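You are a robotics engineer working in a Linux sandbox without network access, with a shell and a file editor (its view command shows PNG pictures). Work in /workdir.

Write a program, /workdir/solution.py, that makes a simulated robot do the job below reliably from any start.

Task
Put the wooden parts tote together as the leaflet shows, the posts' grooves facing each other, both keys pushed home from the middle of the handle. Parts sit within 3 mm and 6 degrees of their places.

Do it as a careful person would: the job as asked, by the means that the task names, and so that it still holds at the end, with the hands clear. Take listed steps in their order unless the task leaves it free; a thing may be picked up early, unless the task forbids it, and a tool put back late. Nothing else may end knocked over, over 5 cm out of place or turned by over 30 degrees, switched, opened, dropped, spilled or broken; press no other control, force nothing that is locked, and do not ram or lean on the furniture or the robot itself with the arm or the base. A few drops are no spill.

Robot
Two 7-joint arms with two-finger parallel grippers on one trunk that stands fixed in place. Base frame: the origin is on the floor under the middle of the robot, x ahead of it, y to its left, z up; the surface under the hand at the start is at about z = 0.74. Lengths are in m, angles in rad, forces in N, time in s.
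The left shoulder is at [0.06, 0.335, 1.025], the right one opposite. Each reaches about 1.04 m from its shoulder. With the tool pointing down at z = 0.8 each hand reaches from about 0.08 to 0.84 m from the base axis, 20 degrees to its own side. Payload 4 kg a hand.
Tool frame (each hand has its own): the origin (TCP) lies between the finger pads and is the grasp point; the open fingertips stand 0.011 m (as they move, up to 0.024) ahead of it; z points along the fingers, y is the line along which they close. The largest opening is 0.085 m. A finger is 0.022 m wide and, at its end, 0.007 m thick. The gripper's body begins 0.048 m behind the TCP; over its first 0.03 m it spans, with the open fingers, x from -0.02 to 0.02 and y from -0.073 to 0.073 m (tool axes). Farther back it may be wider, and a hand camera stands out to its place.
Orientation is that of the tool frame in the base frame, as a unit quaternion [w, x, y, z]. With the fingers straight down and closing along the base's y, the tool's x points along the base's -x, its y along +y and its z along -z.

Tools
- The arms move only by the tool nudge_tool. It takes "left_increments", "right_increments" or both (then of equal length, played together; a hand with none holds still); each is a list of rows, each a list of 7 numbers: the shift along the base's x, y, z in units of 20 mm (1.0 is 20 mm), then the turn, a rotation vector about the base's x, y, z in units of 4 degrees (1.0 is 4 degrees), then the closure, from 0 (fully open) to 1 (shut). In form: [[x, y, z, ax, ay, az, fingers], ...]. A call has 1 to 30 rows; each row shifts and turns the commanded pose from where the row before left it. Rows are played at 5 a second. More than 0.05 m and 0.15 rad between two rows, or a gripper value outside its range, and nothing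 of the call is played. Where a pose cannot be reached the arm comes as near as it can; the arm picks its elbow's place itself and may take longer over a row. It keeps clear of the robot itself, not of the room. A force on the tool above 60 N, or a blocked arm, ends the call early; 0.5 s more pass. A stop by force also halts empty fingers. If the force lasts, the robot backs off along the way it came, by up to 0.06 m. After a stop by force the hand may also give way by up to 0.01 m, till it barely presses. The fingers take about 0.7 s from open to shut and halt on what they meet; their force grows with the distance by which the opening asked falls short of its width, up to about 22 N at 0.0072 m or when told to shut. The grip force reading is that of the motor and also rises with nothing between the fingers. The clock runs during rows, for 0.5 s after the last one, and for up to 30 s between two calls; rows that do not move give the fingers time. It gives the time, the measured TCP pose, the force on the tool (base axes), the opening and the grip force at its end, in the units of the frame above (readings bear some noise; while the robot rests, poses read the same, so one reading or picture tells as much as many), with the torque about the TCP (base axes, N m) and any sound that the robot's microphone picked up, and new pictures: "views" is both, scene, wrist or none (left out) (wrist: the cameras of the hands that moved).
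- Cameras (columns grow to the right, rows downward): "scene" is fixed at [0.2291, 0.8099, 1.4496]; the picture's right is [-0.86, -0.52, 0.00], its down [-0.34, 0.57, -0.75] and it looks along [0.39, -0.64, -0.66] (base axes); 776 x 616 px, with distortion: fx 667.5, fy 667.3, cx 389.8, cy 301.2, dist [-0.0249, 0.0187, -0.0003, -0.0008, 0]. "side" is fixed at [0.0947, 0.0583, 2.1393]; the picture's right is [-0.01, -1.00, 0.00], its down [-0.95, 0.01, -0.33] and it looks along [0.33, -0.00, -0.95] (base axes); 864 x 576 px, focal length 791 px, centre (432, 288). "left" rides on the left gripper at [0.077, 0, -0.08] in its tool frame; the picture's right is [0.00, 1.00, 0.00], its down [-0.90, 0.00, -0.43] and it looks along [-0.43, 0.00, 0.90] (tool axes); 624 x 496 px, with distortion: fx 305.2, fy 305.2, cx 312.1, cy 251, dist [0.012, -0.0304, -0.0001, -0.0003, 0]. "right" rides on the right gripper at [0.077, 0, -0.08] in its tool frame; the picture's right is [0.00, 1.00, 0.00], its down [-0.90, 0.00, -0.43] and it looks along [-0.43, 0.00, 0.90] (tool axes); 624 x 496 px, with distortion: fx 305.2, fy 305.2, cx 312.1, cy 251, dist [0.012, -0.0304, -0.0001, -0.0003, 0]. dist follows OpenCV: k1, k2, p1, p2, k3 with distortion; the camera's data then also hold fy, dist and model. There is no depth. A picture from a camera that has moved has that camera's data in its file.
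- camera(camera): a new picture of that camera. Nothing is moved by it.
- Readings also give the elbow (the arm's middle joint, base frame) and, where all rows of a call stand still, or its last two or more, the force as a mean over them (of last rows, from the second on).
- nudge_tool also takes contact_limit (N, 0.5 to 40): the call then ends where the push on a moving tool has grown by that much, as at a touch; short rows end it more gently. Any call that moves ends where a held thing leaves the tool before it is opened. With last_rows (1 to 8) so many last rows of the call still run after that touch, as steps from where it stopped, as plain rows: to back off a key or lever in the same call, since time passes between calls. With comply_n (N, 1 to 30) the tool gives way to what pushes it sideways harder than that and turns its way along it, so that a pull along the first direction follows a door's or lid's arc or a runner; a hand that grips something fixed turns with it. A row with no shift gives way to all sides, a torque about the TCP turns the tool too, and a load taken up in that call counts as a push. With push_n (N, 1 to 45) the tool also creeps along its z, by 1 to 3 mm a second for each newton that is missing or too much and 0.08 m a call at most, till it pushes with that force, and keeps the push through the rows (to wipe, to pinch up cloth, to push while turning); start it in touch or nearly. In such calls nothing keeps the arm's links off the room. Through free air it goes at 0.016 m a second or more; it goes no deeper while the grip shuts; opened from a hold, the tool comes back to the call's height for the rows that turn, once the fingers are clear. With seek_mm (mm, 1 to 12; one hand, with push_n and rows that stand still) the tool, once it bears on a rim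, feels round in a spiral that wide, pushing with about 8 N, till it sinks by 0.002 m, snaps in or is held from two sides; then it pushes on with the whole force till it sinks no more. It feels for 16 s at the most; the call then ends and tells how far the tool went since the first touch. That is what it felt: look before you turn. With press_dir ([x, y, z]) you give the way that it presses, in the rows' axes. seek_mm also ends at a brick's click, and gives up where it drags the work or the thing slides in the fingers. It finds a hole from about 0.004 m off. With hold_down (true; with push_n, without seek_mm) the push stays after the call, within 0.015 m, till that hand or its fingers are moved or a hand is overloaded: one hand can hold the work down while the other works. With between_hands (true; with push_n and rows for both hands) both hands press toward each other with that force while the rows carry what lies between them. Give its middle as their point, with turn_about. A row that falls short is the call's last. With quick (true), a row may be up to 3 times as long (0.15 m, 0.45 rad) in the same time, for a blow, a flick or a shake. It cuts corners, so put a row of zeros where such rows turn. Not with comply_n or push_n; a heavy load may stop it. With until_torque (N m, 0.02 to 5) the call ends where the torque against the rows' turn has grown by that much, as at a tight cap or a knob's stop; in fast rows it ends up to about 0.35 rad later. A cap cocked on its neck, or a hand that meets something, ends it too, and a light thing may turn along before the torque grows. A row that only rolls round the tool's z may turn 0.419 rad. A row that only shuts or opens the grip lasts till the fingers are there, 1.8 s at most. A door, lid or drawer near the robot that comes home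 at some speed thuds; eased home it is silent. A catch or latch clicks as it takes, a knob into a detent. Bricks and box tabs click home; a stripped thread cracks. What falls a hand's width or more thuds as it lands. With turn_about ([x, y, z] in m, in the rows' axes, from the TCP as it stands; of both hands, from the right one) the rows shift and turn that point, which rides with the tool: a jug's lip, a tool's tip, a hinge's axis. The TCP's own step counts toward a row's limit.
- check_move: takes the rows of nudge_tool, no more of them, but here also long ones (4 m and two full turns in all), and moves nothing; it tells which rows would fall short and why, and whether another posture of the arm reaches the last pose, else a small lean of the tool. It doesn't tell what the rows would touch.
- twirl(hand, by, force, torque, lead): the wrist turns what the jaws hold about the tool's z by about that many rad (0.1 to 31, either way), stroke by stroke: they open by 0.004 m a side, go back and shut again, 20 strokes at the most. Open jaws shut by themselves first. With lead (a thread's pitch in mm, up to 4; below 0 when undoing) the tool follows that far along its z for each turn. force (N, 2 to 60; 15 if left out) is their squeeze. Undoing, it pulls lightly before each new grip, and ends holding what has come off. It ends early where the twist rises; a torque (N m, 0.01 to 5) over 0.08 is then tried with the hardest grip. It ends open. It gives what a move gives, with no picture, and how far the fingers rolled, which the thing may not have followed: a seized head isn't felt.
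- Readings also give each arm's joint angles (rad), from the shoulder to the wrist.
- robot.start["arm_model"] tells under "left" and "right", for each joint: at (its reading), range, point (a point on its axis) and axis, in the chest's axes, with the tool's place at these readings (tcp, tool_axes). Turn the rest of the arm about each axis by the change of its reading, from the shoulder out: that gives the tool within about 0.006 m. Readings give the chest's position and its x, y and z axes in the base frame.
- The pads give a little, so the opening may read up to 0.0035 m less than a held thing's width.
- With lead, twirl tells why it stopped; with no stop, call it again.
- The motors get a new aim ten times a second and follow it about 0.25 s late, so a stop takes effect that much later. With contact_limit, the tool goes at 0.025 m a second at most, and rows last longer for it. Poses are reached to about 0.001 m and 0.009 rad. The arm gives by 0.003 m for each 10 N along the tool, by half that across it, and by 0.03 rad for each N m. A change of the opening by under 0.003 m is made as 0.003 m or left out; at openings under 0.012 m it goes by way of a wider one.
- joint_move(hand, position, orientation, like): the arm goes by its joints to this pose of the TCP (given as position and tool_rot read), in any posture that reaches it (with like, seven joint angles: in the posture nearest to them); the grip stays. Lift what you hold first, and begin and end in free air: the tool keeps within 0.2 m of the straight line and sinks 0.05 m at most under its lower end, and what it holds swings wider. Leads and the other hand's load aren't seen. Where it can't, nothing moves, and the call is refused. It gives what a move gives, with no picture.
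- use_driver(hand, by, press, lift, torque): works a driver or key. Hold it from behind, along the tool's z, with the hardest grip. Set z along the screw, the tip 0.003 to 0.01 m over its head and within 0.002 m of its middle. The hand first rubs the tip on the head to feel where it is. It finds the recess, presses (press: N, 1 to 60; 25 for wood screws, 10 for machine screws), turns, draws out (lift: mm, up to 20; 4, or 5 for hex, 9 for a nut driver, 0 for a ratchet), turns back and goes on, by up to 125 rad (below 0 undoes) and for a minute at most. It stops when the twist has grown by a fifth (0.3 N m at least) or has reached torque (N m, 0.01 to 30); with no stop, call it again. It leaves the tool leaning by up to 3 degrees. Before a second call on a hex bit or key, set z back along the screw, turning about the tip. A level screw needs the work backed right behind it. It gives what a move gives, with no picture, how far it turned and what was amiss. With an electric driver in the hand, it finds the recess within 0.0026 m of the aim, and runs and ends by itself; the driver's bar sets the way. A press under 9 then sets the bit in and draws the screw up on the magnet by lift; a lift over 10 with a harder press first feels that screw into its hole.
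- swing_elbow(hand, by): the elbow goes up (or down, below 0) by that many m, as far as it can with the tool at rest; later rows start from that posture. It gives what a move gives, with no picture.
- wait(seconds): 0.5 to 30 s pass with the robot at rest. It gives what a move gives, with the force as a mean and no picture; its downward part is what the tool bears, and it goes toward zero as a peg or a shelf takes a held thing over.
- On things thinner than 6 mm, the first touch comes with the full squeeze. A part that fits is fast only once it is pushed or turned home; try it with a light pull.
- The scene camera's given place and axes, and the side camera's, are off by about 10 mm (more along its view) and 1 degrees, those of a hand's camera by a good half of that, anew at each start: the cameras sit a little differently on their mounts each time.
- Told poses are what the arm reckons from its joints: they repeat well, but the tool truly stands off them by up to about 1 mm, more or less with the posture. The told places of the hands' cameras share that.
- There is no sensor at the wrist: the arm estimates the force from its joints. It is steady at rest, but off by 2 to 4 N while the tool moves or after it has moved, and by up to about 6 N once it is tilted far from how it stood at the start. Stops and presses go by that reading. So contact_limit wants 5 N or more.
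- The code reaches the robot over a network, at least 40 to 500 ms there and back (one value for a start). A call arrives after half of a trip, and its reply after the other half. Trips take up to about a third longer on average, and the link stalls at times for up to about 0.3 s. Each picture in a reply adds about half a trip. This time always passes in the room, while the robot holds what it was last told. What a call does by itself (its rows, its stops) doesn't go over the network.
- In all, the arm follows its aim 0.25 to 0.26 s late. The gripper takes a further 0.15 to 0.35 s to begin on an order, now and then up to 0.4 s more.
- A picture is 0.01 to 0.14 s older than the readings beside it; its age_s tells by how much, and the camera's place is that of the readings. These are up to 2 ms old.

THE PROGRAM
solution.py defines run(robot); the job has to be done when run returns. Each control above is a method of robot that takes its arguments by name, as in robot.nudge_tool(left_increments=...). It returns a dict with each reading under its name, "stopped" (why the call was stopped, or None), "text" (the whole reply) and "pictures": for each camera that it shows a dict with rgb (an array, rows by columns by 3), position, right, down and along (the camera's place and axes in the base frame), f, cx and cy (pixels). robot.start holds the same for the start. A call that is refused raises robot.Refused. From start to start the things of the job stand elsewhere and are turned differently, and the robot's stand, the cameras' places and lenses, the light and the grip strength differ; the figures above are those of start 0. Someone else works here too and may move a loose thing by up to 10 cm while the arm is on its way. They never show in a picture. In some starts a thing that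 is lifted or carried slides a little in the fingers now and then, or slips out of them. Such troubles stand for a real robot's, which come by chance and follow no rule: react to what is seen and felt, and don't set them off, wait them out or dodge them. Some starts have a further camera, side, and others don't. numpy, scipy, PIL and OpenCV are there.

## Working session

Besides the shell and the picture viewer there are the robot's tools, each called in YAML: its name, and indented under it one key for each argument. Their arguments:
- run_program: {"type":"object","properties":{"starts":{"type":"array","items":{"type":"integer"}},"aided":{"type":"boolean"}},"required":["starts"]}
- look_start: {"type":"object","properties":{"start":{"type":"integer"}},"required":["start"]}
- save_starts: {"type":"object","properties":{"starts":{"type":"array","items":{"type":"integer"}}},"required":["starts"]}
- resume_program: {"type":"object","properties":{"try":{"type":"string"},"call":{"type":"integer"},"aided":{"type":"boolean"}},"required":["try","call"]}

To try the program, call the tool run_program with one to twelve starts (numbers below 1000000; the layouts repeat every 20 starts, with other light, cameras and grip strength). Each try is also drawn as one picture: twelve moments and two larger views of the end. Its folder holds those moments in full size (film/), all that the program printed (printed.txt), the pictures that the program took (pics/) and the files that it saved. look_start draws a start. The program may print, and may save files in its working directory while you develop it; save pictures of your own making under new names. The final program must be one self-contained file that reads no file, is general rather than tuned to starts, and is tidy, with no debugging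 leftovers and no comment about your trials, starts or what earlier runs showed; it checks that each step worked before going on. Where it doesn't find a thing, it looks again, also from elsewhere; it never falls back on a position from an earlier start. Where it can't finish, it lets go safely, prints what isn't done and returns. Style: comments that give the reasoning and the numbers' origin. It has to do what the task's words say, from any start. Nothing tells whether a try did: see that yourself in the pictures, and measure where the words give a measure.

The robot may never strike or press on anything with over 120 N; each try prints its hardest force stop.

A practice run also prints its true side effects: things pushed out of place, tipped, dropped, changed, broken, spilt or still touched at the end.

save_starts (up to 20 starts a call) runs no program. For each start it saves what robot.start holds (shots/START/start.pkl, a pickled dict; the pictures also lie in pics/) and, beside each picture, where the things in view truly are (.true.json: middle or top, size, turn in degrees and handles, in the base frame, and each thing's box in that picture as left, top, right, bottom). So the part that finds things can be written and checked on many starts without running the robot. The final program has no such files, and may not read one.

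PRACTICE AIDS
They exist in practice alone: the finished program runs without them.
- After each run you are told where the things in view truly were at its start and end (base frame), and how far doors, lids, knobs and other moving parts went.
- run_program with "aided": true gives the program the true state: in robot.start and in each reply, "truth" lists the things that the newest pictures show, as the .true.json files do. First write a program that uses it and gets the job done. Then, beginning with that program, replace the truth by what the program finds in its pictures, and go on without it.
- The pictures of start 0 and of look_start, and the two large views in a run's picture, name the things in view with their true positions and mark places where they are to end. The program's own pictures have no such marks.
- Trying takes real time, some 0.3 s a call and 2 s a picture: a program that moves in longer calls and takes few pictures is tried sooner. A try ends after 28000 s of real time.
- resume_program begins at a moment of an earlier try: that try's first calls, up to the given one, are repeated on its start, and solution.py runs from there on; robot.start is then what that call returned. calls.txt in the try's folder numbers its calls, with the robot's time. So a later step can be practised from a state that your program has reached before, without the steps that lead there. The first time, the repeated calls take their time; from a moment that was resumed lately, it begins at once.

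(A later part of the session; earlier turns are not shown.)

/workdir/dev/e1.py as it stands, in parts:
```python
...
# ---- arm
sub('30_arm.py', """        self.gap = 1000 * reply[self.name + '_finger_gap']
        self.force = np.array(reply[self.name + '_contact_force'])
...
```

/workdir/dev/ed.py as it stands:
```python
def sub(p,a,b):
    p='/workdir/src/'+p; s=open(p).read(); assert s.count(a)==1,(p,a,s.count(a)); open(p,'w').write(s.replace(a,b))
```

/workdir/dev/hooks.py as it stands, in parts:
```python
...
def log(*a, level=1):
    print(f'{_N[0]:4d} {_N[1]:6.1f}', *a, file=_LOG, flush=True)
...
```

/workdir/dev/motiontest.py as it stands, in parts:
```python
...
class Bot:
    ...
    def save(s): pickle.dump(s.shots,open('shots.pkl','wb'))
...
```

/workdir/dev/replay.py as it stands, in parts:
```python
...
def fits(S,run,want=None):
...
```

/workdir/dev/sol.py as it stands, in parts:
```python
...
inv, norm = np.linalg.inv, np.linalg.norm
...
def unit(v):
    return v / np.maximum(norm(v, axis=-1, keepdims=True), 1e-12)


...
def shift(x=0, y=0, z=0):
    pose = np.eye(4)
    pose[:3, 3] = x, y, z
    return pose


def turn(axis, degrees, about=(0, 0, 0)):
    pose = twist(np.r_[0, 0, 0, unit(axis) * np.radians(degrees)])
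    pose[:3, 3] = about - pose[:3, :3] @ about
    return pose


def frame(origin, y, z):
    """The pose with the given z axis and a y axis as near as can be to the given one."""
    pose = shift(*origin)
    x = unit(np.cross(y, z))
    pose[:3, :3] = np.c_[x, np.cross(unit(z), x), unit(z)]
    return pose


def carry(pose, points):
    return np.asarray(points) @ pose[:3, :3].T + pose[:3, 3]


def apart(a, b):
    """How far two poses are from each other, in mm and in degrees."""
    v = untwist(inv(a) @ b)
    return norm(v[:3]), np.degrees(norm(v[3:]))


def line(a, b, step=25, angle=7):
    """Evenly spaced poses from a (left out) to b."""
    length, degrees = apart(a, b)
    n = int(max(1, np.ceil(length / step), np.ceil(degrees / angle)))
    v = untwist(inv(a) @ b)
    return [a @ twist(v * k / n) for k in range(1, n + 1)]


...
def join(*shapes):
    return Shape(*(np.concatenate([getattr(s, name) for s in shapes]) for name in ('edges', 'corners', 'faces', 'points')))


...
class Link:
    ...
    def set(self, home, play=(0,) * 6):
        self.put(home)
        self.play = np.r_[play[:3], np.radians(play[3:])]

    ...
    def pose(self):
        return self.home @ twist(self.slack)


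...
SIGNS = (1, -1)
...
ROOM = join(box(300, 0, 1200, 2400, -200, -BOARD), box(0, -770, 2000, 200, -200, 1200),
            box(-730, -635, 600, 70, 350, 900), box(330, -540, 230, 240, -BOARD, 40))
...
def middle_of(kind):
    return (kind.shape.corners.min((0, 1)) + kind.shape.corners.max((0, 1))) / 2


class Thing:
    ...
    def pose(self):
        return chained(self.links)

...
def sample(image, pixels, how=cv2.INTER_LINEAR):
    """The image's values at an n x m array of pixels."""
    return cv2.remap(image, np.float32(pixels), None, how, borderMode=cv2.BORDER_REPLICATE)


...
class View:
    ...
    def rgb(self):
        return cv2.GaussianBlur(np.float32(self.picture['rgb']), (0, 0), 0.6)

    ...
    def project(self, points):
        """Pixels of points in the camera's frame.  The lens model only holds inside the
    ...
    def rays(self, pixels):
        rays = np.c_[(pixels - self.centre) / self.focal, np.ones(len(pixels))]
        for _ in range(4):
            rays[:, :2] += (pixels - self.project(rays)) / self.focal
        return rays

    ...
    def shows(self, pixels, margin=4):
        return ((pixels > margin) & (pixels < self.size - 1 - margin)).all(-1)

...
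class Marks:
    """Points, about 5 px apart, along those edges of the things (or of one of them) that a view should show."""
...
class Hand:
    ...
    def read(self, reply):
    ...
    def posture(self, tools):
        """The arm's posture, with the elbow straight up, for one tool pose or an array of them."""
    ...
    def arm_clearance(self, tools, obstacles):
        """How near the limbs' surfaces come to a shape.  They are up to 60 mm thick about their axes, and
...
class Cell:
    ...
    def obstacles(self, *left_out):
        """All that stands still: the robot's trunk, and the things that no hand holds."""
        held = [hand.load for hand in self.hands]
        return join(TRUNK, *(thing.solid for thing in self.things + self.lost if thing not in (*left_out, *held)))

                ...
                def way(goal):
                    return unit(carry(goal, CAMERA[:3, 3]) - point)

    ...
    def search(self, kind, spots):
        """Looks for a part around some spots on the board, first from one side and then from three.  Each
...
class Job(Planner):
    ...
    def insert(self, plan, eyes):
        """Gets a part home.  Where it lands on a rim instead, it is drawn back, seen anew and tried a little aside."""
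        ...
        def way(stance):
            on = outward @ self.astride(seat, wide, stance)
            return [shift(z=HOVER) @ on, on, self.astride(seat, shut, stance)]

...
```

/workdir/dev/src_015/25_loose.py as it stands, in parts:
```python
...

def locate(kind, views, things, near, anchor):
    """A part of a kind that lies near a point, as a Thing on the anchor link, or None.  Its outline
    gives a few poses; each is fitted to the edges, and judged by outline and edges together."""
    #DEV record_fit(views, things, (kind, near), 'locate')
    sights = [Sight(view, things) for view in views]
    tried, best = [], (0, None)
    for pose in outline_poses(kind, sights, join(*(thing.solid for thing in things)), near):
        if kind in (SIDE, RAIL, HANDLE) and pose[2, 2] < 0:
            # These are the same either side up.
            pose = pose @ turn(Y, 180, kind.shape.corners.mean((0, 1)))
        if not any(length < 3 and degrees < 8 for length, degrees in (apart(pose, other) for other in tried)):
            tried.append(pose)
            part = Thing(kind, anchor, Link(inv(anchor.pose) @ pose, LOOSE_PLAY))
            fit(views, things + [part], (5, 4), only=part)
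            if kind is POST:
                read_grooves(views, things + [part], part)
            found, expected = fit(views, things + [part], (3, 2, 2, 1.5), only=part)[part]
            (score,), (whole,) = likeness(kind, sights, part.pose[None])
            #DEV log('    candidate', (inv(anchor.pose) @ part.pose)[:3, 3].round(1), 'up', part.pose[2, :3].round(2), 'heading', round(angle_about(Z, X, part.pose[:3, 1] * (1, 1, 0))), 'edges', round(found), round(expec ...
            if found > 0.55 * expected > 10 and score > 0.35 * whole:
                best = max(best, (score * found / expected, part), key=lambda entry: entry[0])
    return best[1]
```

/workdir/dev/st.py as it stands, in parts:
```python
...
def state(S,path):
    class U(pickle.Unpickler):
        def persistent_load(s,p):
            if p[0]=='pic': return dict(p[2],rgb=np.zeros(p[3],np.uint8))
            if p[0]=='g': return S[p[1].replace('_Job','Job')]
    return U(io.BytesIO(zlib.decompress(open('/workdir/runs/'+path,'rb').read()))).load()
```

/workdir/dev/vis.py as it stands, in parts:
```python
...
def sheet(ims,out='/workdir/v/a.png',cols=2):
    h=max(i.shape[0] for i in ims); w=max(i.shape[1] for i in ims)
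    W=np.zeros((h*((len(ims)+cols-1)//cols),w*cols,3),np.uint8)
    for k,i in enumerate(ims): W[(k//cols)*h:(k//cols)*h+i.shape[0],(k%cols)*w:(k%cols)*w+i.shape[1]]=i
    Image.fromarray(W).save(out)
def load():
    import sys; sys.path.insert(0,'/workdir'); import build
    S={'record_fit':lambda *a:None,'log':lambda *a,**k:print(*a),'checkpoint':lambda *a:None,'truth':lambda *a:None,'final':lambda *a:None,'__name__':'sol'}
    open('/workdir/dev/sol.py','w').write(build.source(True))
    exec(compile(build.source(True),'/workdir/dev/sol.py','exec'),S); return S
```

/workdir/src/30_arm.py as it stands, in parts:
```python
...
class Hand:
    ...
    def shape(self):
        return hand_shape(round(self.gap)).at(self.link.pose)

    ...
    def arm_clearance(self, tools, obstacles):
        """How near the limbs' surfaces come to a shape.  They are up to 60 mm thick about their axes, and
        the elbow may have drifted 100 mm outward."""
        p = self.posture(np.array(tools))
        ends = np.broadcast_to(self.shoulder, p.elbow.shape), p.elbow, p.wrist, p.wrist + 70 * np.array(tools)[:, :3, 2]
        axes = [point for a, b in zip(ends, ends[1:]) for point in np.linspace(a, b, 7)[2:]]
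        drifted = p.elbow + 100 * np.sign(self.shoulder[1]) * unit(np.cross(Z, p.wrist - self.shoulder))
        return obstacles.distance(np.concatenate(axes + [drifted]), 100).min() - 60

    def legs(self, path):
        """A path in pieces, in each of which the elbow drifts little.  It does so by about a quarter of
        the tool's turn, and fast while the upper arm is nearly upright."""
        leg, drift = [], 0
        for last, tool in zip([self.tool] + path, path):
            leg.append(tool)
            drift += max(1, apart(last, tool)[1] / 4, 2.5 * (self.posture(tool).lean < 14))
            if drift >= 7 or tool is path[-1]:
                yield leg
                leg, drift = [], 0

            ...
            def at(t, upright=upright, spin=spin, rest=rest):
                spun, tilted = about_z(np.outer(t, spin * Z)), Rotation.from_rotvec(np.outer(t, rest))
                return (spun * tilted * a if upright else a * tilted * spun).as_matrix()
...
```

View /workdir/v/a.png

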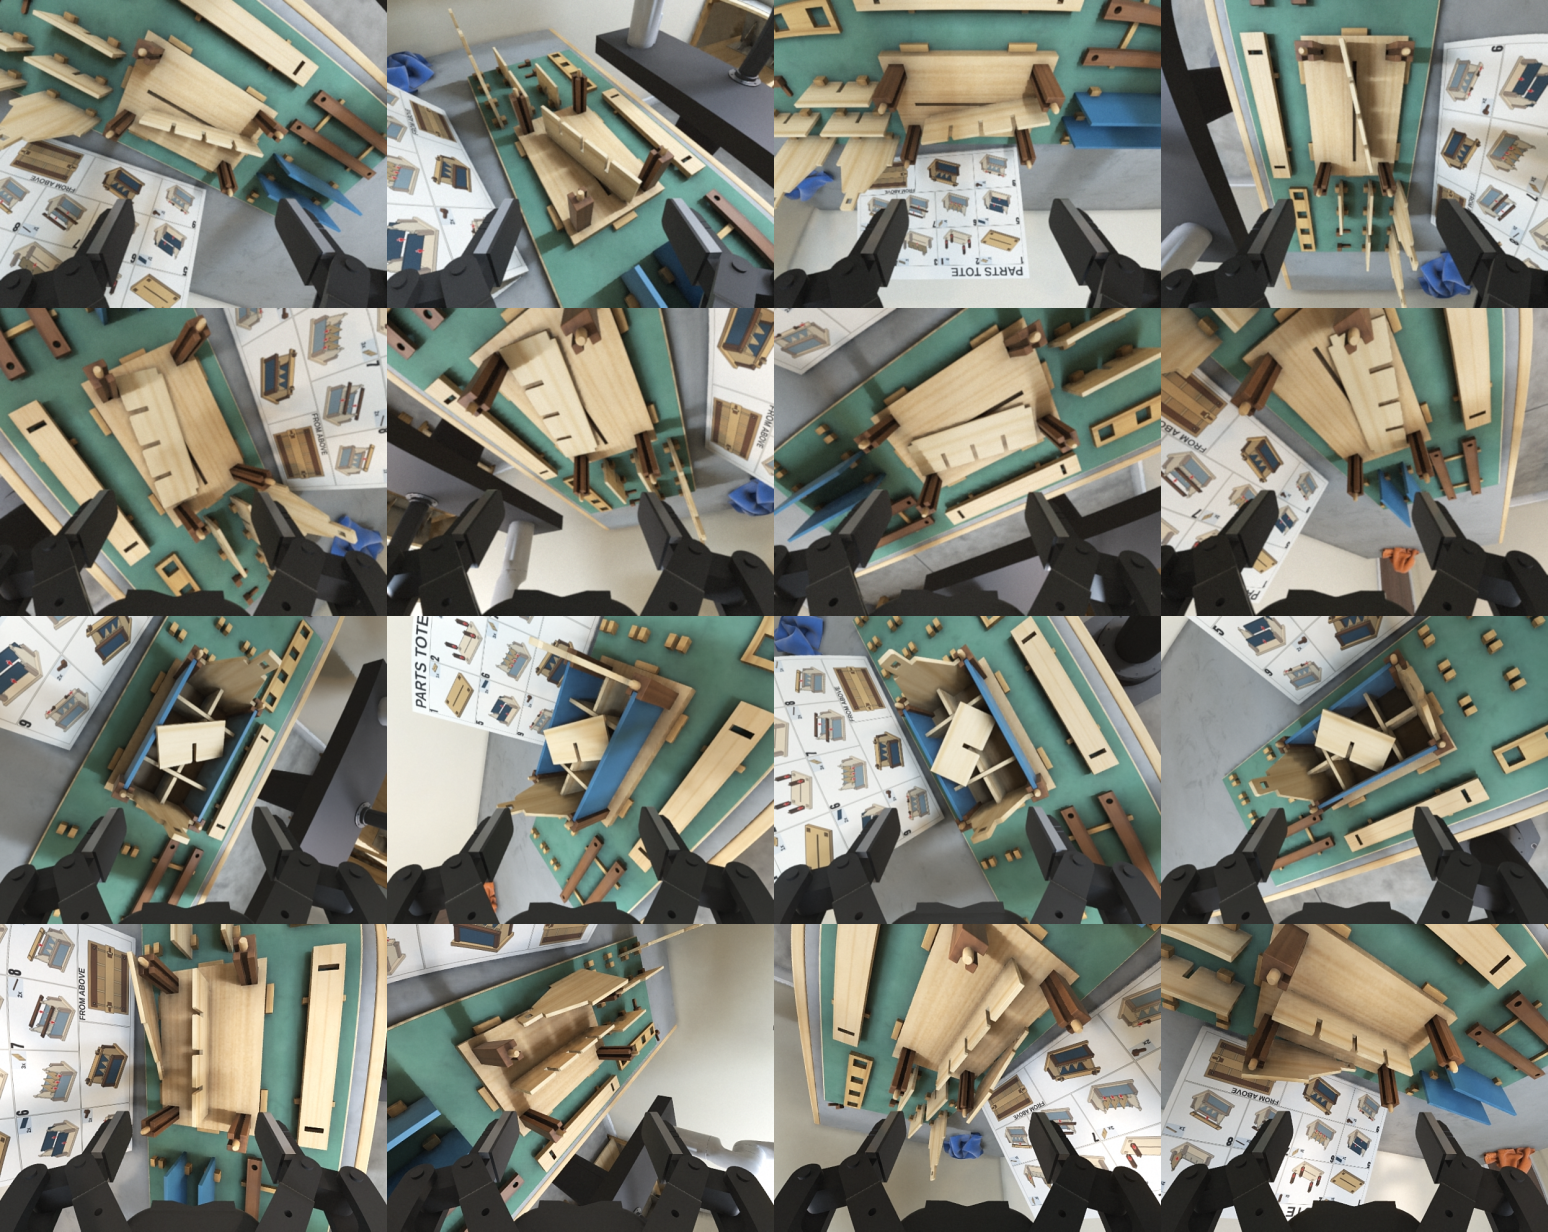

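```bash
cd /workdir && echo "## 48"; awk '$1>=1312 && $1<=1324' runs/017_start48/log.txt | grep -vE "candidate|TRUTH" | cut -c1-220; echo "## 52"; awk '$1>=436 && $1<=448' runs/017_start52/log.txt | grep -vE "candidate|TRUTH" | cut -c1-260; echo "## 40"; awk '$1>=1478 && $1<=1488' runs/017_start40/log.txt | grep -vE "candidate|TRUTH" | cut -c1-260; grep -A12 "445 .*TEXT" runs/017_start52/log.txt | cut -c1-200 | head -16;  grep -A12 "1486 .*TEXT" runs/017_start40/log.txt | cut -c1-200 | head -16; sed -n 443,446p runs/017_start52/calls.txt | cut -c1-300
```

```text
## 48
1312 2124.4    play left 5  err [ 0.1  0.1 -0.4] 0.46 F [-1.1 -1.2 -0.4] gap 85.3 swivel 50 roll 56  
1313 2126.4    raised elbow left 28 swivel 50 38
1314 2127.8    play left 4  err [-0.   0.2 -0.2] 0.37 F [ 0.7 -2.1 -0.9] gap 85.3 swivel 42 roll 33  
1315 2129.8    raised elbow left 23 swivel 42 41
1316 2131.2    play left 4  err [ 0.6 -0.4  0.7] 0.27 F [-0.7  0.3  0.7] gap 85.3 swivel 40 roll 8  
1317 2132.2    raised elbow left 21 swivel 40 36
1318 2133.9    play left 4  err [  7.3 -15.7  -1. ] 18.05 F [-0.5  1.   1.9] gap 85.3 swivel 66 roll 4  
1319 2134.9    raised elbow left 51 swivel 66 66
1320 2135.7    play left 4  err [  6.  -14.8  -0.9] 16.96 F [-0.2  1.7  1.4] gap 85.3 swivel 66 roll 4  
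1320 2135.7 TROUBLE the left hand fell short
1321 2136.7    play left 1 {'contact_limit': 20} err [ 0.1  0.  -0.1] 0.2 F [-0.1  1.5  1.4] gap 85.3 swivel 66 roll 4  
1322 2137.5    play right 1 {'contact_limit': 20} err [0. 0. 0.] 0.0 F [0.7 0.7 0.7] gap 85.3 swivel 4 roll -96  
1323 2138.5    raised elbow left 51 swivel 66 66
1324 2140.2    play left 5  err [-0.7  0.5 -0.2] 0.41 F [-1.   0.7 -1.7] gap 85.3 swivel 66 roll 37  
## 52
 436  648.1    raised elbow right 75 swivel -49 -9
 437  650.3    play right 4  err [0.2 1.  0.3] 0.33 F [-2.   1.8  0.9] gap 84.7 swivel -13 roll 107  
 439  652.2    play right 5  err [-0.2  0.3 -0.6] 0.51 F [-2.7  0.7  1. ] gap 84.7 swivel -7 roll 92  
 440  654.1    play right 5  err [-0.3  0.9 -1. ] 0.27 F [-2.  -0.8  1.4] gap 84.7 swivel 31 roll 25  
 441  655.9    raised elbow right 31 swivel 31 16
 442  657.1    play right 3  err [-0.1 -0.1 -0.3] 0.26 F [-2.  -0.4  0.6] gap 84.7 swivel 21 roll -4  
 443  658.3    raised elbow right 16 swivel 21 16
 445  661.2 TEXT time_s: 661.2
 445  661.2    play right 5  err [0.  4.4 0.6] 1.42 F [-3.  -0.8  1.2] gap 84.7 swivel 42 roll -53  stopped in row 5 (right hand): the arm was blocked (upper arm on something outside); the commanded pose is now the measured one
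 445  661.2 TROUBLE stopped in row 5 (right hand): the arm was blocked (upper arm on something outside); the commanded pose is now the measured one
 446  662.1    play left 1 {'contact_limit': 20} err [ 1.2 -0.9  0.1] 0.0 F [0.7 0.1 0.2] gap 85.1 swivel -9 roll 103  
 447  662.9    play right 1 {'contact_limit': 20} err [ 0.   0.  -0.1] 0.0 F [-3.1 -0.7  1.4] gap 84.7 swivel 42 roll -53  
 448  665.7    raised elbow right 61 swivel 42 13
## 40
1478 2392.4    play right 5  err [-0.1 -0.7 -0.1] 0.23 F [-0.4 -0.9  2.7] gap 85.2 swivel -5 roll 86  
1479 2394.1    play right 5  err [-0.1 -0.1 -0.5] 0.26 F [ 0.  -1.1  1.1] gap 85.2 swivel -8 roll 99  
1480 2394.1   patches short divider [(234.0, -326.0, 38.0, 0.67), (58.0, 7.0, 67.0, 0.28), (247.0, -261.0, 166.0, 0.14)]
1481 2397.7    play right 5  err [ 0.5  0.6 -0.9] 0.12 F [ 1.9 -0.8 -1. ] gap 85.2 swivel -11 roll 95  
1482 2399.4    play right 5  err [ 0.1  0.4 -0.1] 0.24 F [1.  0.  0.7] gap 85.2 swivel -14 roll 83  
1483 2400.9    play right 4  err [0.2 0.2 0.3] 0.21 F [ 1.2 -1.3 -0.7] gap 85.2 swivel -14 roll 78  
1485 2403.8    play right 5  err [-0.1  1.4 -0.1] 0.2 F [ 0.7 -1.6  0.5] gap 85.2 swivel 12 roll 41  
1486 2405.1 TEXT time_s: 2405.1
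1486 2405.1    play right 4  err [ 0.5 10.5  5.3] 2.33 F [1.6 1.  0.9] gap 85.2 swivel 30 roll 29  stopped in row 4 (right hand): the arm was blocked (upper arm on something outside); the commanded pose is now the measured one
1486 2405.1 TROUBLE stopped in row 4 (right hand): the arm was blocked (upper arm on something outside); the commanded pose is now the measured one
1487 2406.1    play left 1 {'contact_limit': 20} err [-0.1 -1.1 -0.4] 0.16 F [-1.  -0.3  1.5] gap 84.8 swivel -5 roll 111  
1488 2407.1    play right 1 {'contact_limit': 20} err [ 0.7 -0.4  0.2] 0.0 F [ 0.2 -0.5 -0.5] gap 85.2 swivel 29 roll 26  
 445  661.2 TEXT time_s: 661.2
left_position: [0.5106, 0.4901, 1.0704]
left_tool_rot: [0.0, 0.707, -0.707, -0.001]
left_contact_force: [1.1, 0.6, 0.6]
left_moment: [-0.17, -0.04, -0.01]
left_finger_gap: 0.0851
left_finger_force: 0.0
left_joint angles: [-0.515, 0.422, -0.278, 1.258, 0.115, 1.477, 1.82]
left_elbow: [0.2059, 0.419, 1.4091]
right_position: [0.7194, -0.2115, 1.0294]
right_tool_rot: [-0.174, 0.813, 0.38
 445  661.2    play right 5  err [0.  4.4 0.6] 1.42 F [-3.  -0.8  1.2] gap 84.7 swivel 42 roll -53  stopped in row 5 (right hand): the arm was blocked (upper arm on something outside); the commanded p
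 445  661.2 TROUBLE stopped in row 5 (right hand): the arm was blocked (upper arm on something outside); the commanded pose is now the measured one
1486 2405.1 TEXT time_s: 2405.1
left_position: [0.5101, 0.5409, 1.069]
left_tool_rot: [-0.001, 0.707, -0.707, -0.001]
left_contact_force: [-1.5, -0.1, 0.6]
left_mean force: [-1.25, -1.04, 1.08]
left_moment: [0.12, -0.4, -0.03]
left_finger_gap: 0.0852
left_finger_force: 0.1
left_joint angles: [-0.51, 0.454, -0.124, 1.197, 0.058, 1.492, 1.963]
left_elbow: [0.2177, 0.4239, 1.403]
right_position: [0.755, -0.2546, 0.89
1486 2405.1    play right 4  err [ 0.5 10.5  5.3] 2.33 F [1.6 1.  0.9] gap 85.2 swivel 30 roll 29  stopped in row 4 (right hand): the arm was blocked (upper arm on something outside); the commanded po
1486 2405.1 TROUBLE stopped in row 4 (right hand): the arm was blocked (upper arm on something outside); the commanded pose is now the measured one
443 658.3 s swing_elbow
444 658.4 s camera
445 661.2 s nudge_tool
446 662.1 s nudge_tool
```

```bash
cd /workdir; python3 -c "
from PIL import Image
a=Image.open('start0/pics/000_scene.png').convert('RGB').resize((582,462)); b=Image.open('start0/pics/000_side.png').convert('RGB').resize((693,462))
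w=Image.new('RGB',(1275,462)); w.paste(a,(0,0)); w.paste(b,(582,0)); w.save('v/a.png')"
```

```text
(no output)
```

View /workdir/v/a.png

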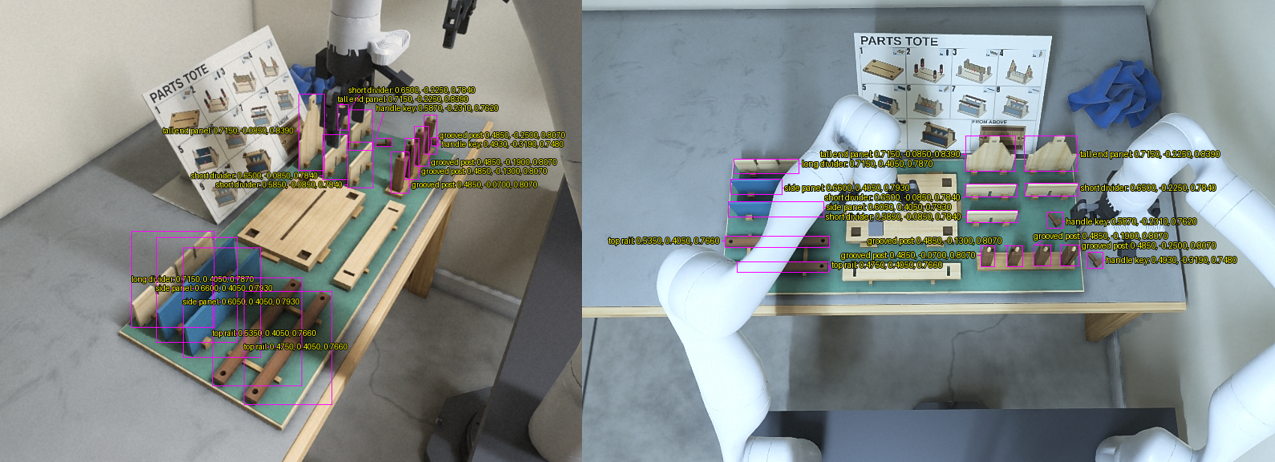

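```bash
cd /workdir/dev && cat > q1.py <<'E'
import vis,replay,numpy as np,sys,glob,st
S=vis.load(); globals().update({k:v for k,v in S.items() if k[:2]!='__'})
for run,n,sw,pos in (('017_start52',444,42,(719.4,-211.5,1029.4)),('017_start40',1484,30,(755,-254.6,895))):
    job=st.state(S,run+'/'+sorted(glob.glob(f'/workdir/runs/{run}/state_*'))[0].split('/')[-1]); h=job.hands[1]
    for k,o in replay.fits(S,run,lambda k:k==n): T=o[0][0].links[0].home
    p=h.posture(T); print(run,'kit',job.kit.pose[:3,3].round(),'tool',T[:3,3].round(),T[:3,2].round(2),'elbow',p.elbow.round(),'wrist',p.wrist.round(),'span',p.span.round(),'lean',p.lean.round(),'bend',p.bend.round(), 'clear',h.arm_clearance([T],job.obstacles()))
    out=unit(p.wrist-h.shoulder)
    for s in (16,sw): print(s,carry(turn(out,s,h.shoulder),p.elbow).round())
E
python3 q1.py; grep -h "right_elbow" -r /workdir/runs/*/printed.txt | head -3; grep -l "something outside" /workdir/runs/*/log.txt
```

```text
017_start52 kit [565.  70. 754.] tool [ 723. -138. 1045.] [ 0.52  0.29 -0.8 ] elbow [ 268. -291. 1390.] wrist [ 560. -228. 1293.] span 575.0 lean 30.0 bend 38.0 clear 40.0
16 [ 285. -350. 1382.]
42 [ 326. -432. 1338.]
017_start40 kit [615. 121. 754.] tool [ 766. -194.  969.] [ 0.44 -0.1  -0.89] elbow [ 341. -250. 1329.] wrist [ 631. -162. 1246.] span 633.0 lean 44.0 bend 52.0 clear 40.0
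16 [ 358. -298. 1323.]
30 [ 376. -335. 1306.]
right_elbow: [0.1539, -0.31, 1.435]
right_elbow: [0.2809, -0.2581, 1.3759]
right_elbow: [0.2098, -0.47, 1.392]
/workdir/runs/011_start18/log.txt
/workdir/runs/011_start5/log.txt
/workdir/runs/014_start20/log.txt
/workdir/runs/014_start39/log.txt
/workdir/runs/015_start58/log.txt
/workdir/runs/017_start40/log.txt
/workdir/runs/017_start52/log.txt
```

```bash
cd /workdir/dev && cat > q2.py <<'E'
import vis,replay,numpy as np,sys,glob,st
S=vis.load(); globals().update({k:v for k,v in S.items() if k[:2]!='__'})
run='017_start52'
job=st.state(S,run+'/'+sorted(glob.glob(f'/workdir/runs/{run}/state_*'))[0].split('/')[-1]); h=job.hands[1]
for z in (.405,-.405):
    T=shift(719.4,-211.5,1029.4); T[:3,:3]=Rotation.from_quat((.813,.385,z,-.174)).as_matrix()
    p=h.posture(T); out=unit(p.wrist-h.shoulder)
    print(T[:3,2].round(2),'elbow',p.elbow.round(),'wrist',p.wrist.round(),'span',p.span.round(),'roll',p.roll.round(),'bend',p.bend.round(),carry(turn(out,42,h.shoulder),p.elbow).round(), 'clear',h.arm_clearance([T],job.obstacles()))
E
python3 q2.py; cd ..; for r in 011_start18 011_start5 014_start20 014_start39 015_start58; do grep -B0 -E "play.*something outside" runs/$r/log.txt | cut -c1-210; done; ls runs/017_start52/film | head -20; cat runs/017_start52/printed.txt | cut -c1-300
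```

```text
[ 0.52  0.59 -0.61] elbow [ 289. -362. 1379.] wrist [ 557. -395. 1219.] span 535.0 roll -100.0 bend 46.0 [ 291. -529. 1320.] clear 40.0
[-0.79 -0.03 -0.61] elbow [ 554. -263. 1131.] wrist [ 964. -203. 1219.] span 932.0 roll -35.0 bend 154.0 [ 554. -263. 1131.] clear 40.0
 551 1012.9    play right 17  err [-5.3 17.4  5.7] 3.3 F [ 2.1 -0.4  0.6] gap 85.1 swivel 48 roll -48 stopped in row 16 (right hand): the arm was blocked (upper arm on something outside); the commanded pose is 
--
 578 1059.3    play right 20  err [-24.  121.5   0.1] 16.15 F [0.2 0.5 1.8] gap 85.1 swivel 41 roll 18 stopped in row 15 (right hand): the arm was blocked (upper arm on something outside); the commanded pose is
 476  896.4    play right 19  err [ 15.  153.6 -14.1] 36.59 F [-0.7  3.2 -0.8] gap 85.3 swivel 44 roll -18 stopped in row 13 (right hand): the arm was blocked (upper arm on something outside); the commanded pos
--
 539  970.8    play right 19  err [ 27.6 169.3 -13.1] 38.25 F [-1.4  2.5 -0.8] gap 85.3 swivel 50 roll -10 stopped in row 13 (right hand): the arm was blocked (upper arm on something outside); the commanded pos
--
 604 1047.7    play right 19  err [ 27.6 160.6 -13.8] 36.04 F [-1.3  4.6  0.5] gap 85.3 swivel 53 roll -12 stopped in row 13 (right hand): the arm was blocked (upper arm on something outside); the commanded pos
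--
 668 1123.3    play right 19  err [ 28.  168.  -11.7] 38.52 F [-0.5  2.4 -2.8] gap 85.3 swivel 51 roll -10 stopped in row 13 (right hand): the arm was blocked (upper arm on something outside); the commanded pos
--
 731 1198.2    play right 19  err [ 29.3 182.7 -15.7] 42.61 F [0.  1.9 0.6] gap 85.3 swivel 51 roll -3 stopped in row 12 (right hand): the arm was blocked (upper arm on something outside); the commanded pose is
 400  606.4    play right 6  err [ 3.3 15.   0.6] 3.43 F [-1.5  0.3  0.7] gap 85.1 swivel 22 roll -58 stopped in row 5 (right hand): the arm was blocked (upper arm on something outside); the commanded pose is n
--
 595  908.8    play right 6  err [ 2.5 21.9  1.6] 3.6 F [ 0.   2.4 -0.1] gap 85.1 swivel 21 roll -58 stopped in row 5 (right hand): the arm was blocked (upper arm on something outside); the commanded pose is no
 454  762.8    play right 7  err [-35.4 148.7  26.2] 35.46 F [-0.9 -1.1  1.5] gap 85.3 swivel 31 roll 2 stopped in row 4 (right hand): the arm was blocked (upper arm on something outside); the commanded pose is
 891 1311.9    play left 2  err [10.3 26.3  6. ] 4.13 F [2.3 4.2 1.5] gap 85.6 swivel 2 roll 66 stopped in row 2 (left hand): the arm was blocked (hand on something outside); the commanded pose is now the measu
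00_0s.png
01_49s.png
02_85s.png
03_169s.png
04_237s.png
05_365s.png
06_509s.png
07_743s.png
08_870s.png
09_1074s.png
10_1257s.png
11_1499s.png
Setback: the long divider slipped out of the fingers.
Setback: stopped in row 5 (right hand): the arm was blocked (upper arm on something outside); the commanded pose is now the measured one.
Stopped: no long divider was found on the table.
Not set in: long divider, end panel, end panel, side panel, side panel, short divider, short divider, short divider, top rail, top rail, handle, key, key
```

```bash
cd /workdir && cp -r src dev/src_017 && cd dev && cat > /tmp/e.py <<'E'
import sys; sys.path.insert(0,'/workdir/dev')
from ed import sub
sub('30_arm.py','''        """A path in pieces, in each of which the elbow drifts little.  It does so by about a quarter of
        the tool's turn, and fast while the upper arm is nearly upright."""
        leg, drift = [], 0
        for last, tool in zip([self.tool] + path, path):
            leg.append(tool)
            drift += max(1, apart(last, tool)[1] / 4, 2.5 * (self.posture(tool).lean < 14))
            if drift >= 7 or tool is path[-1]:
''','''        """A path in pieces, in each of which the elbow drifts little; the less, the nearer it is to the wall.
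        It drifts as the tool turns, by up to 4 mm a degree, and fast while the upper arm is nearly upright."""
        postures = self.posture(np.array(path))
        rooms = ROOM.at(self.cell.kit.pose).distance(postures.elbow, 290) - 150
        leg, drift = [], 0
        for last, tool, lean, room in zip([self.tool] + path, path, postures.lean, rooms):
            leg.append(tool)
            drift += max(20, 5 * apart(last, tool)[1], 50 * (lean < 14))
            if drift >= room or tool is path[-1]:
''')
sub('30_arm.py','by up to 4 mm a degree','by up to 5 mm a degree')
sub('30_arm.py','drifted 100 mm outward','drifted 110 mm outward')
sub('30_arm.py','p.elbow + 100 * np.sign','p.elbow + 110 * np.sign')

sub('25_loose.py','''def locate(kind, views, things, near, anchor):''','''class Strokes:
    """The straight edges in a view that have a colour to one side, and that nothing known accounts for."""

    def __init__(self, view, things, colour):
        self.view = view
        ends = cv2.createLineSegmentDetector().detect(np.uint8(view.rgb.mean(2)))[0].reshape(-1, 2, 2)
        ends = ends[norm(ends[:, 1] - ends[:, 0], axis=1) > 8]
        normals = unit(ends[:, 1] - ends[:, 0])[:, None, ::-1] * (-1, 1)
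        spots = np.linspace(ends[:, 0], ends[:, 1], 9, axis=1)
        marks = Marks(view, things)
        distance, k = cKDTree(np.r_[marks.pixels, [(-99, -99)]]).query(spots, range(1, 5))
        k = k.clip(None, len(marks.pixels) - 1)
        known = ((distance < 5) & (abs(((marks.pixels[k] - spots[:, :, None]) * marks.normals[k]).sum(3)) < 1.5)
                 & (abs((marks.normals[k] * normals[:, None]).sum(3)) > 0.98)).any(2)
        tinted = np.maximum(*((sample(np.uint8(view.colours), spots + 2.5 * side * normals, cv2.INTER_NEAREST) == colour).mean(1)
                              for side in SIGNS))
        self.ends = ends[(known.mean(1) < 0.7) & (tinted > 0.5)]
        self.rays = view.rays(self.ends.reshape(-1, 2)).reshape(-1, 2, 3) @ view.pose[:3, :3].T
        # For each of twelve directions: how far each pixel is from a stroke that runs that way, give or take 15 degrees.
        layers = np.ones((12, *view.size[::-1]), np.uint8)
        for (a, b), slant in zip(np.rint(self.ends).astype(int), self.slant(self.ends[:, 1] - self.ends[:, 0])):
            for layer in (int(slant), int(slant) + 1):
                cv2.line(layers[layer % 12], a.tolist(), b.tolist(), 0)
        self.distance = np.array([cv2.distanceTransform(layer, cv2.DIST_L2, 3) for layer in layers])

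    @staticmethod
    def slant(spans):
        return np.degrees(np.arctan2(spans[..., 1], spans[..., 0])) % 180 / 15

    def backing(self, points, directions, reach):
        """From 0 to 1, how near points on edges in the room come to strokes that run their way."""
        eye = self.view.pose
        points, directions = (points - eye[:3, 3]) @ eye[:3, :3], directions @ eye[:3, :3]
        pixels = self.view.project(points)
        layer = np.rint(self.slant(directions[..., :2] * points[..., 2:] - points[..., :2] * directions[..., 2:])).astype(int) % 12
        u, v = np.moveaxis(np.rint(pixels.clip(0, self.view.size - 1)).astype(int), -1, 0)
        return (1 - self.distance[layer, v, u] / reach).clip(0) * self.view.shows(pixels)


def edges_in_room(strokes, solid, near, radius):
    """The ends of the plainest edges that strokes of several views agree on.  Shadows, grain and print
    lie on the solid's own surface, and are left out."""
    found = []
    for one, other in itertools.permutations(strokes, 2):
        eye, planes = one.view.pose[:3, 3], unit(np.cross(other.rays[:, 0], other.rays[:, 1]))
        depths = (planes @ (other.view.pose[:3, 3] - eye)) / (one.rays @ planes.T + 1e-9)
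        ends = eye + (one.rays[:, :, None] * depths[..., None]).swapaxes(1, 2)
        # Two planes that are within 12 degrees of each other don't fix a line.
        crossing = abs(unit(np.cross(one.rays[:, 0], one.rays[:, 1])) @ planes.T) < 0.98
        ends = ends[crossing & (norm(ends - near, axis=3) < radius).all(2)]
        spots = np.linspace(ends[:, 0], ends[:, 1], 7, axis=1)
        backing = np.array([view.backing(spots, ends[:, 1:] - ends[:, :1], 3).mean(1) for view in strokes])
        for k in np.flatnonzero((backing > 0.45).sum(0) >= min(3, len(strokes))):
            if np.median(solid.distance(spots[k], 5)) > 2.5:
                found.append(((backing[:, k].sum() - 1.3) * norm(ends[k, 1] - ends[k, 0]), ends[k]))
    chosen = []
    for _, ends in sorted(found, key=lambda entry: -entry[0]):
        if all(min(norm(ends - other), norm(ends[::-1] - other)) > 8 for other in chosen):
            chosen.append(ends)
    return chosen[:24]


def edge_poses(kind, views, things, solid, near):
    """Poses at which a part's edges fall on strokes, the best first; this also finds pale wood on pale wood.
    Each of its longer edges is laid along each edge in the room, end to end, and the part is turned about it."""
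    strokes = [Strokes(view, things, kind.colour) for view in views]
    edges = kind.shape.edges
    lengths = norm(edges[:, 1] - edges[:, 0], axis=1)
    share, k = np.modf(np.interp(np.arange(0.5, 80) / 80, np.cumsum(np.r_[0, lengths]) / lengths.sum(), np.arange(len(edges) + 1)))
    directions = np.diff(edges[k.astype(int)], axis=1)[:, 0]
    points = edges[k.astype(int), 0] + share[:, None] * directions

    def along(a, b):
        return frame(a, (0.3, 0.5, 0.8), b - a)

    def scores(poses, every, reach):
        turns = poses[:, :3, :3].swapaxes(1, 2)
        return sum(view.backing(points[::every] @ turns + poses[:, None, :3, 3], directions[::every] @ turns, reach).sum(1)
                   for view in strokes)

    spins, poses = np.array([turn(Z, angle) for angle in range(0, 360, 6)]), []
    for ends in edges_in_room(strokes, solid, near, lengths.max() + 120):
        fitting = edges[lengths > max(norm(ends[1] - ends[0]) - 8, lengths.max() / 5)]
        laid = np.array([inv(along(*edge[::way])) for edge in fitting for way in SIGNS]).reshape(-1, 1, 4, 4)
        guesses = np.concatenate([(along(*ends[::way]) @ spins @ laid).reshape(-1, 4, 4) for way in SIGNS])
        poses += list(guesses[np.argsort(-scores(guesses, 3, 7))[:30]])
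    return [poses[k] for k in np.argsort(-scores(np.reshape(poses, (-1, 4, 4)), 1, 5))]


def locate(kind, views, things, near, anchor):''')
E
python3 /tmp/e.py && cat > m1.py <<'E'
"""m1.py run:call:kind ...: edge_poses on the look-at-tote views"""
import vis,replay,numpy as np,sys,cv2,time
S=vis.load(); globals().update({k:v for k,v in S.items() if k[:2]!='__'})
ims=[]
for a in sys.argv[1:]:
    run,n=a.split(':'); n=int(n)
    views,things,_,only=max((o for k,o in replay.fits(S,run,lambda k:k==n) if isinstance(o[3],Thing)),key=lambda o:len(o[0]))
    kind=only.kind; things=[t for t in things if t is not only]; kit=things[0].links[0]
    solid=join(*(t.solid for t in things)); near=carry(kit.pose,(0,0,50)); t=time.time()
    st=[Strokes(v,things,kind.colour) for v in views]; E=edges_in_room(st,solid,near,300)
    print(a,kind.name,[len(s.ends) for s in st],len(E),round(time.time()-t,1))
    P=edge_poses(kind,views,things,solid,near); print(len(P),round(time.time()-t,1))
    for p in P[:5]: print('  ',carry(p,middle_of(kind)).round(),p[2,:3].round(2))
    for v,s in zip(views,st):
        im=np.array(v.picture['rgb'])
        for e in np.rint(s.ends).astype(int): cv2.line(im,e[0].tolist(),e[1].tolist(),(255,0,255))
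        for e in E: q=np.rint(v.project(carry(inv(v.pose),e))).astype(int); cv2.line(im,q[0].tolist(),q[1].tolist(),(255,0,0),2)
        for e in kind.shape.at(P[0]).edges if P else []: q=np.rint(v.project(carry(inv(v.pose),e))).astype(int); cv2.line(im,q[0].tolist(),q[1].tolist(),(0,255,255),1)
        ims.append(cv2.resize(im,None,fx=.62,fy=.62,interpolation=cv2.INTER_AREA))
vis.sheet(ims,cols=4)
E
python3 m1.py 017_start49:265 017_start52:256 017_start40:1154 017_start48:444
```

```text
017_start49:265 long divider [186, 147, 138, 142] 24 1.7
720 4.1
   [521.  40. 804.] [-0.01 -0.    1.  ]
   [521.  39. 804.] [-0.01 -0.    1.  ]
   [521.  41. 805.] [-0.01  0.    1.  ]
   [521.  41. 804.] [-0.01  0.    1.  ]
   [521.  39. 805.] [-0.01  0.    1.  ]
017_start52:256 long divider [158, 166, 94, 123] 24 1.7
690 3.5
   [535.  80. 775.] [ 1.   -0.02 -0.02]
   [535.  80. 778.] [-1.    0.02  0.07]
   [535.  80. 780.] [-1.    0.02 -0.03]
   [535.  80. 779.] [-1.   -0.   -0.03]
   [535.  80. 778.] [ 1.   -0.02  0.09]
017_start40:1154 short divider [128, 136, 110, 94] 24 1.0
690 2.6
   [618. 119. 845.] [ 0.95 -0.17  0.25]
   [618. 119. 845.] [-0.95  0.17  0.25]
   [618. 118. 845.] [ 0.95 -0.17  0.26]
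   [618. 118. 845.] [-0.95  0.17  0.26]
   [619. 118. 840.] [ 0.95 -0.17  0.25]
017_start48:444 end panel [193, 150, 202, 182] 24 3.6
660 7.5
   [751. -18. 807.] [-0.5   0.84 -0.22]
   [750. -20. 808.] [-0.51  0.83 -0.24]
   [751. -19. 807.] [-0.49  0.84 -0.24]
   [749. -19. 806.] [ 0.47 -0.86 -0.22]
   [751. -17. 806.] [-0.5   0.84 -0.22]
```

View /workdir/v/a.png

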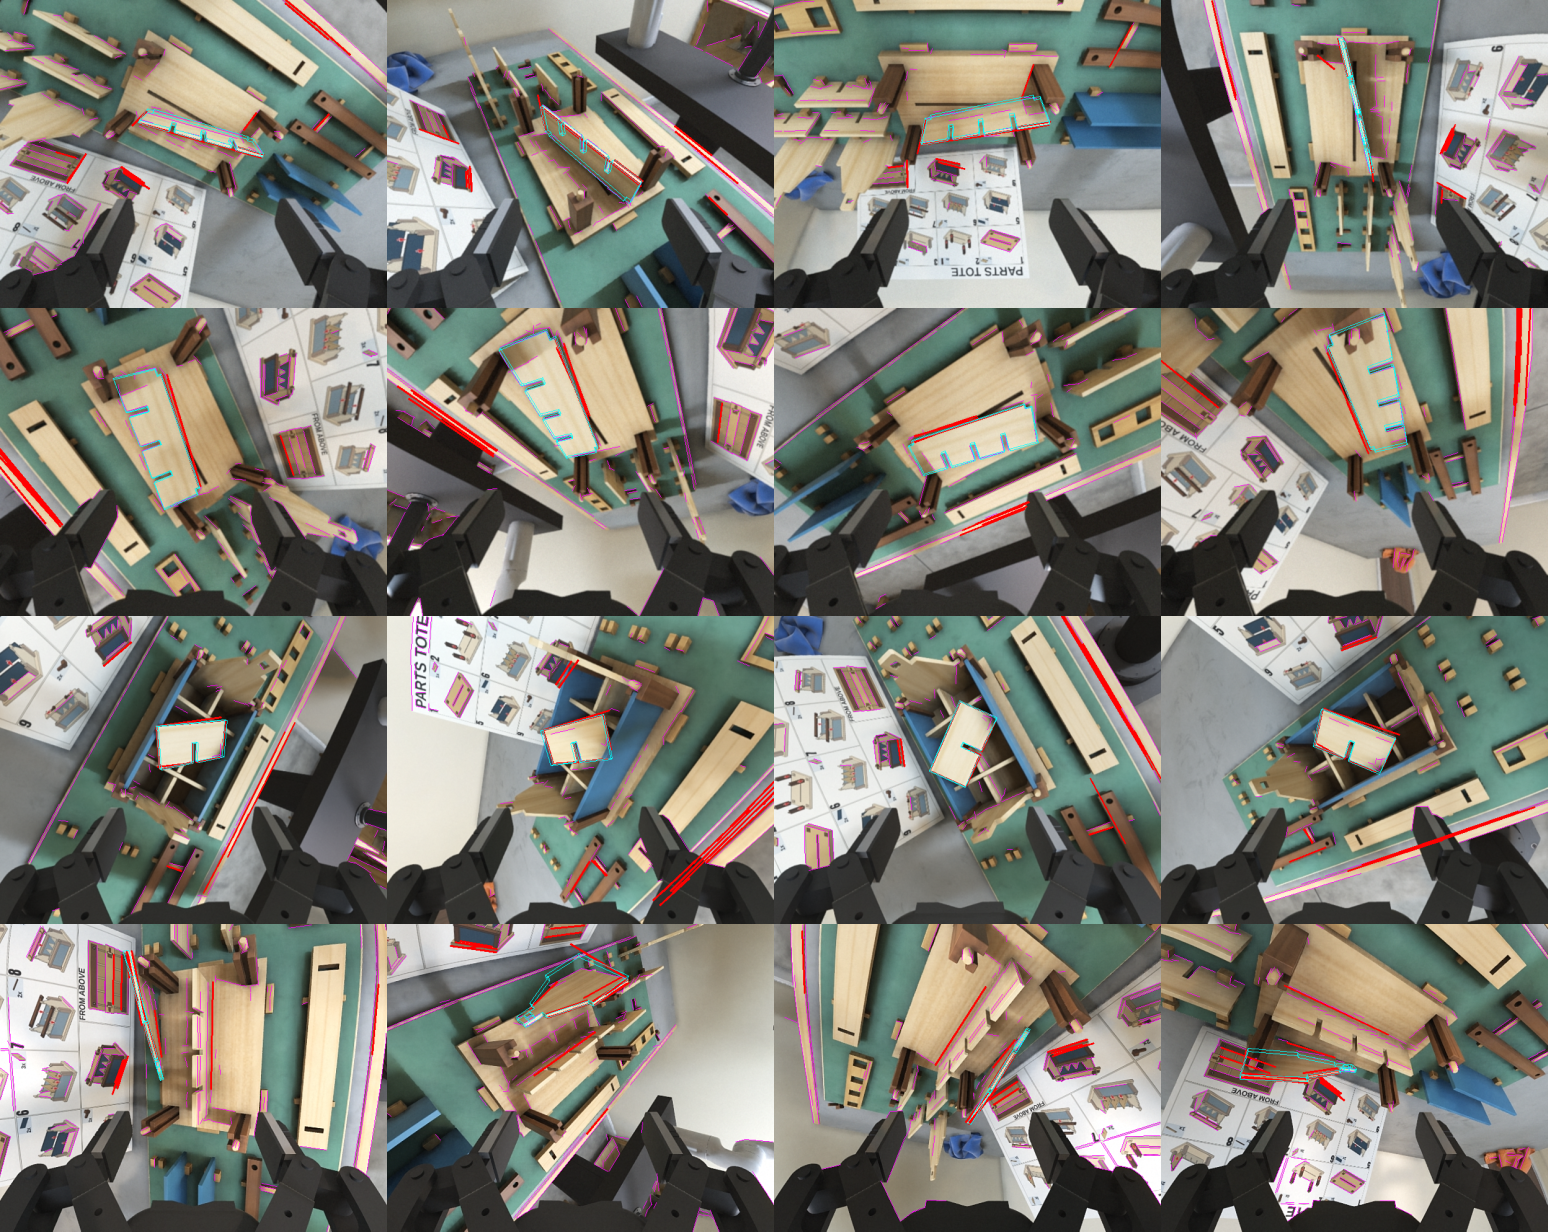

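```bash
cd /workdir/dev && cat > m2.py <<'E'
"""collects all recorded searches with truth -> /tmp/set.pkl (list of run, call, type, kind, truth)"""
import re,glob,pickle,ast,vis,replay,numpy as np
S=vis.load(); globals().update({k:v for k,v in S.items() if k[:2]!='__'})
NAMES={'post':'grooved post','end panel':'tall end panel','key':'handle key','handle':'handle bar'}
out=[]
for d in sorted(glob.glob('/workdir/runs/01[457]_start*')):
    run=d.split('/')[-1]; L=open(d+'/log.txt').read().splitlines()
    cand=sorted({int(l.split()[0]) for l in L if ' candidate ' in l}); found={int(l.split()[0]):l for l in L if ' FOUND ' in l}
    truth={}
    for l in L:
        if ' TRUTH found' in l: truth.setdefault(int(l.split()[0]),[]).append(ast.literal_eval(l[l.index('{'):]))
    falls=[int(l.split()[0]) for l in L if re.search('TROUBLE.*slipped',l)]
    sits=[int(l.split()[0]) for l in L if ' SITS ' in l]
    for n in found:
        if n in truth: out.append((run,n,'locate',truth[n]))
    for f in falls:
        s=next((s for s in sits if s>f),None); g=next((g for g in sorted(found) if g>f),None)
        if s and s-f<45 and (not g or s<g): out.append((run,s,'tote',truth.get(g) if g and g-f<400 else None))
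pickle.dump(out,open('/tmp/set.pkl','wb')); print(len(out),sum(o[2]=='tote' for o in out),sorted({t['name'] for o in out for t in o[3] or []}))
E
python3 m2.py
```

```text
144 29 ['grooved post', 'handle key', 'long divider', 'short divider', 'side panel', 'tall end panel', 'top rail']
```

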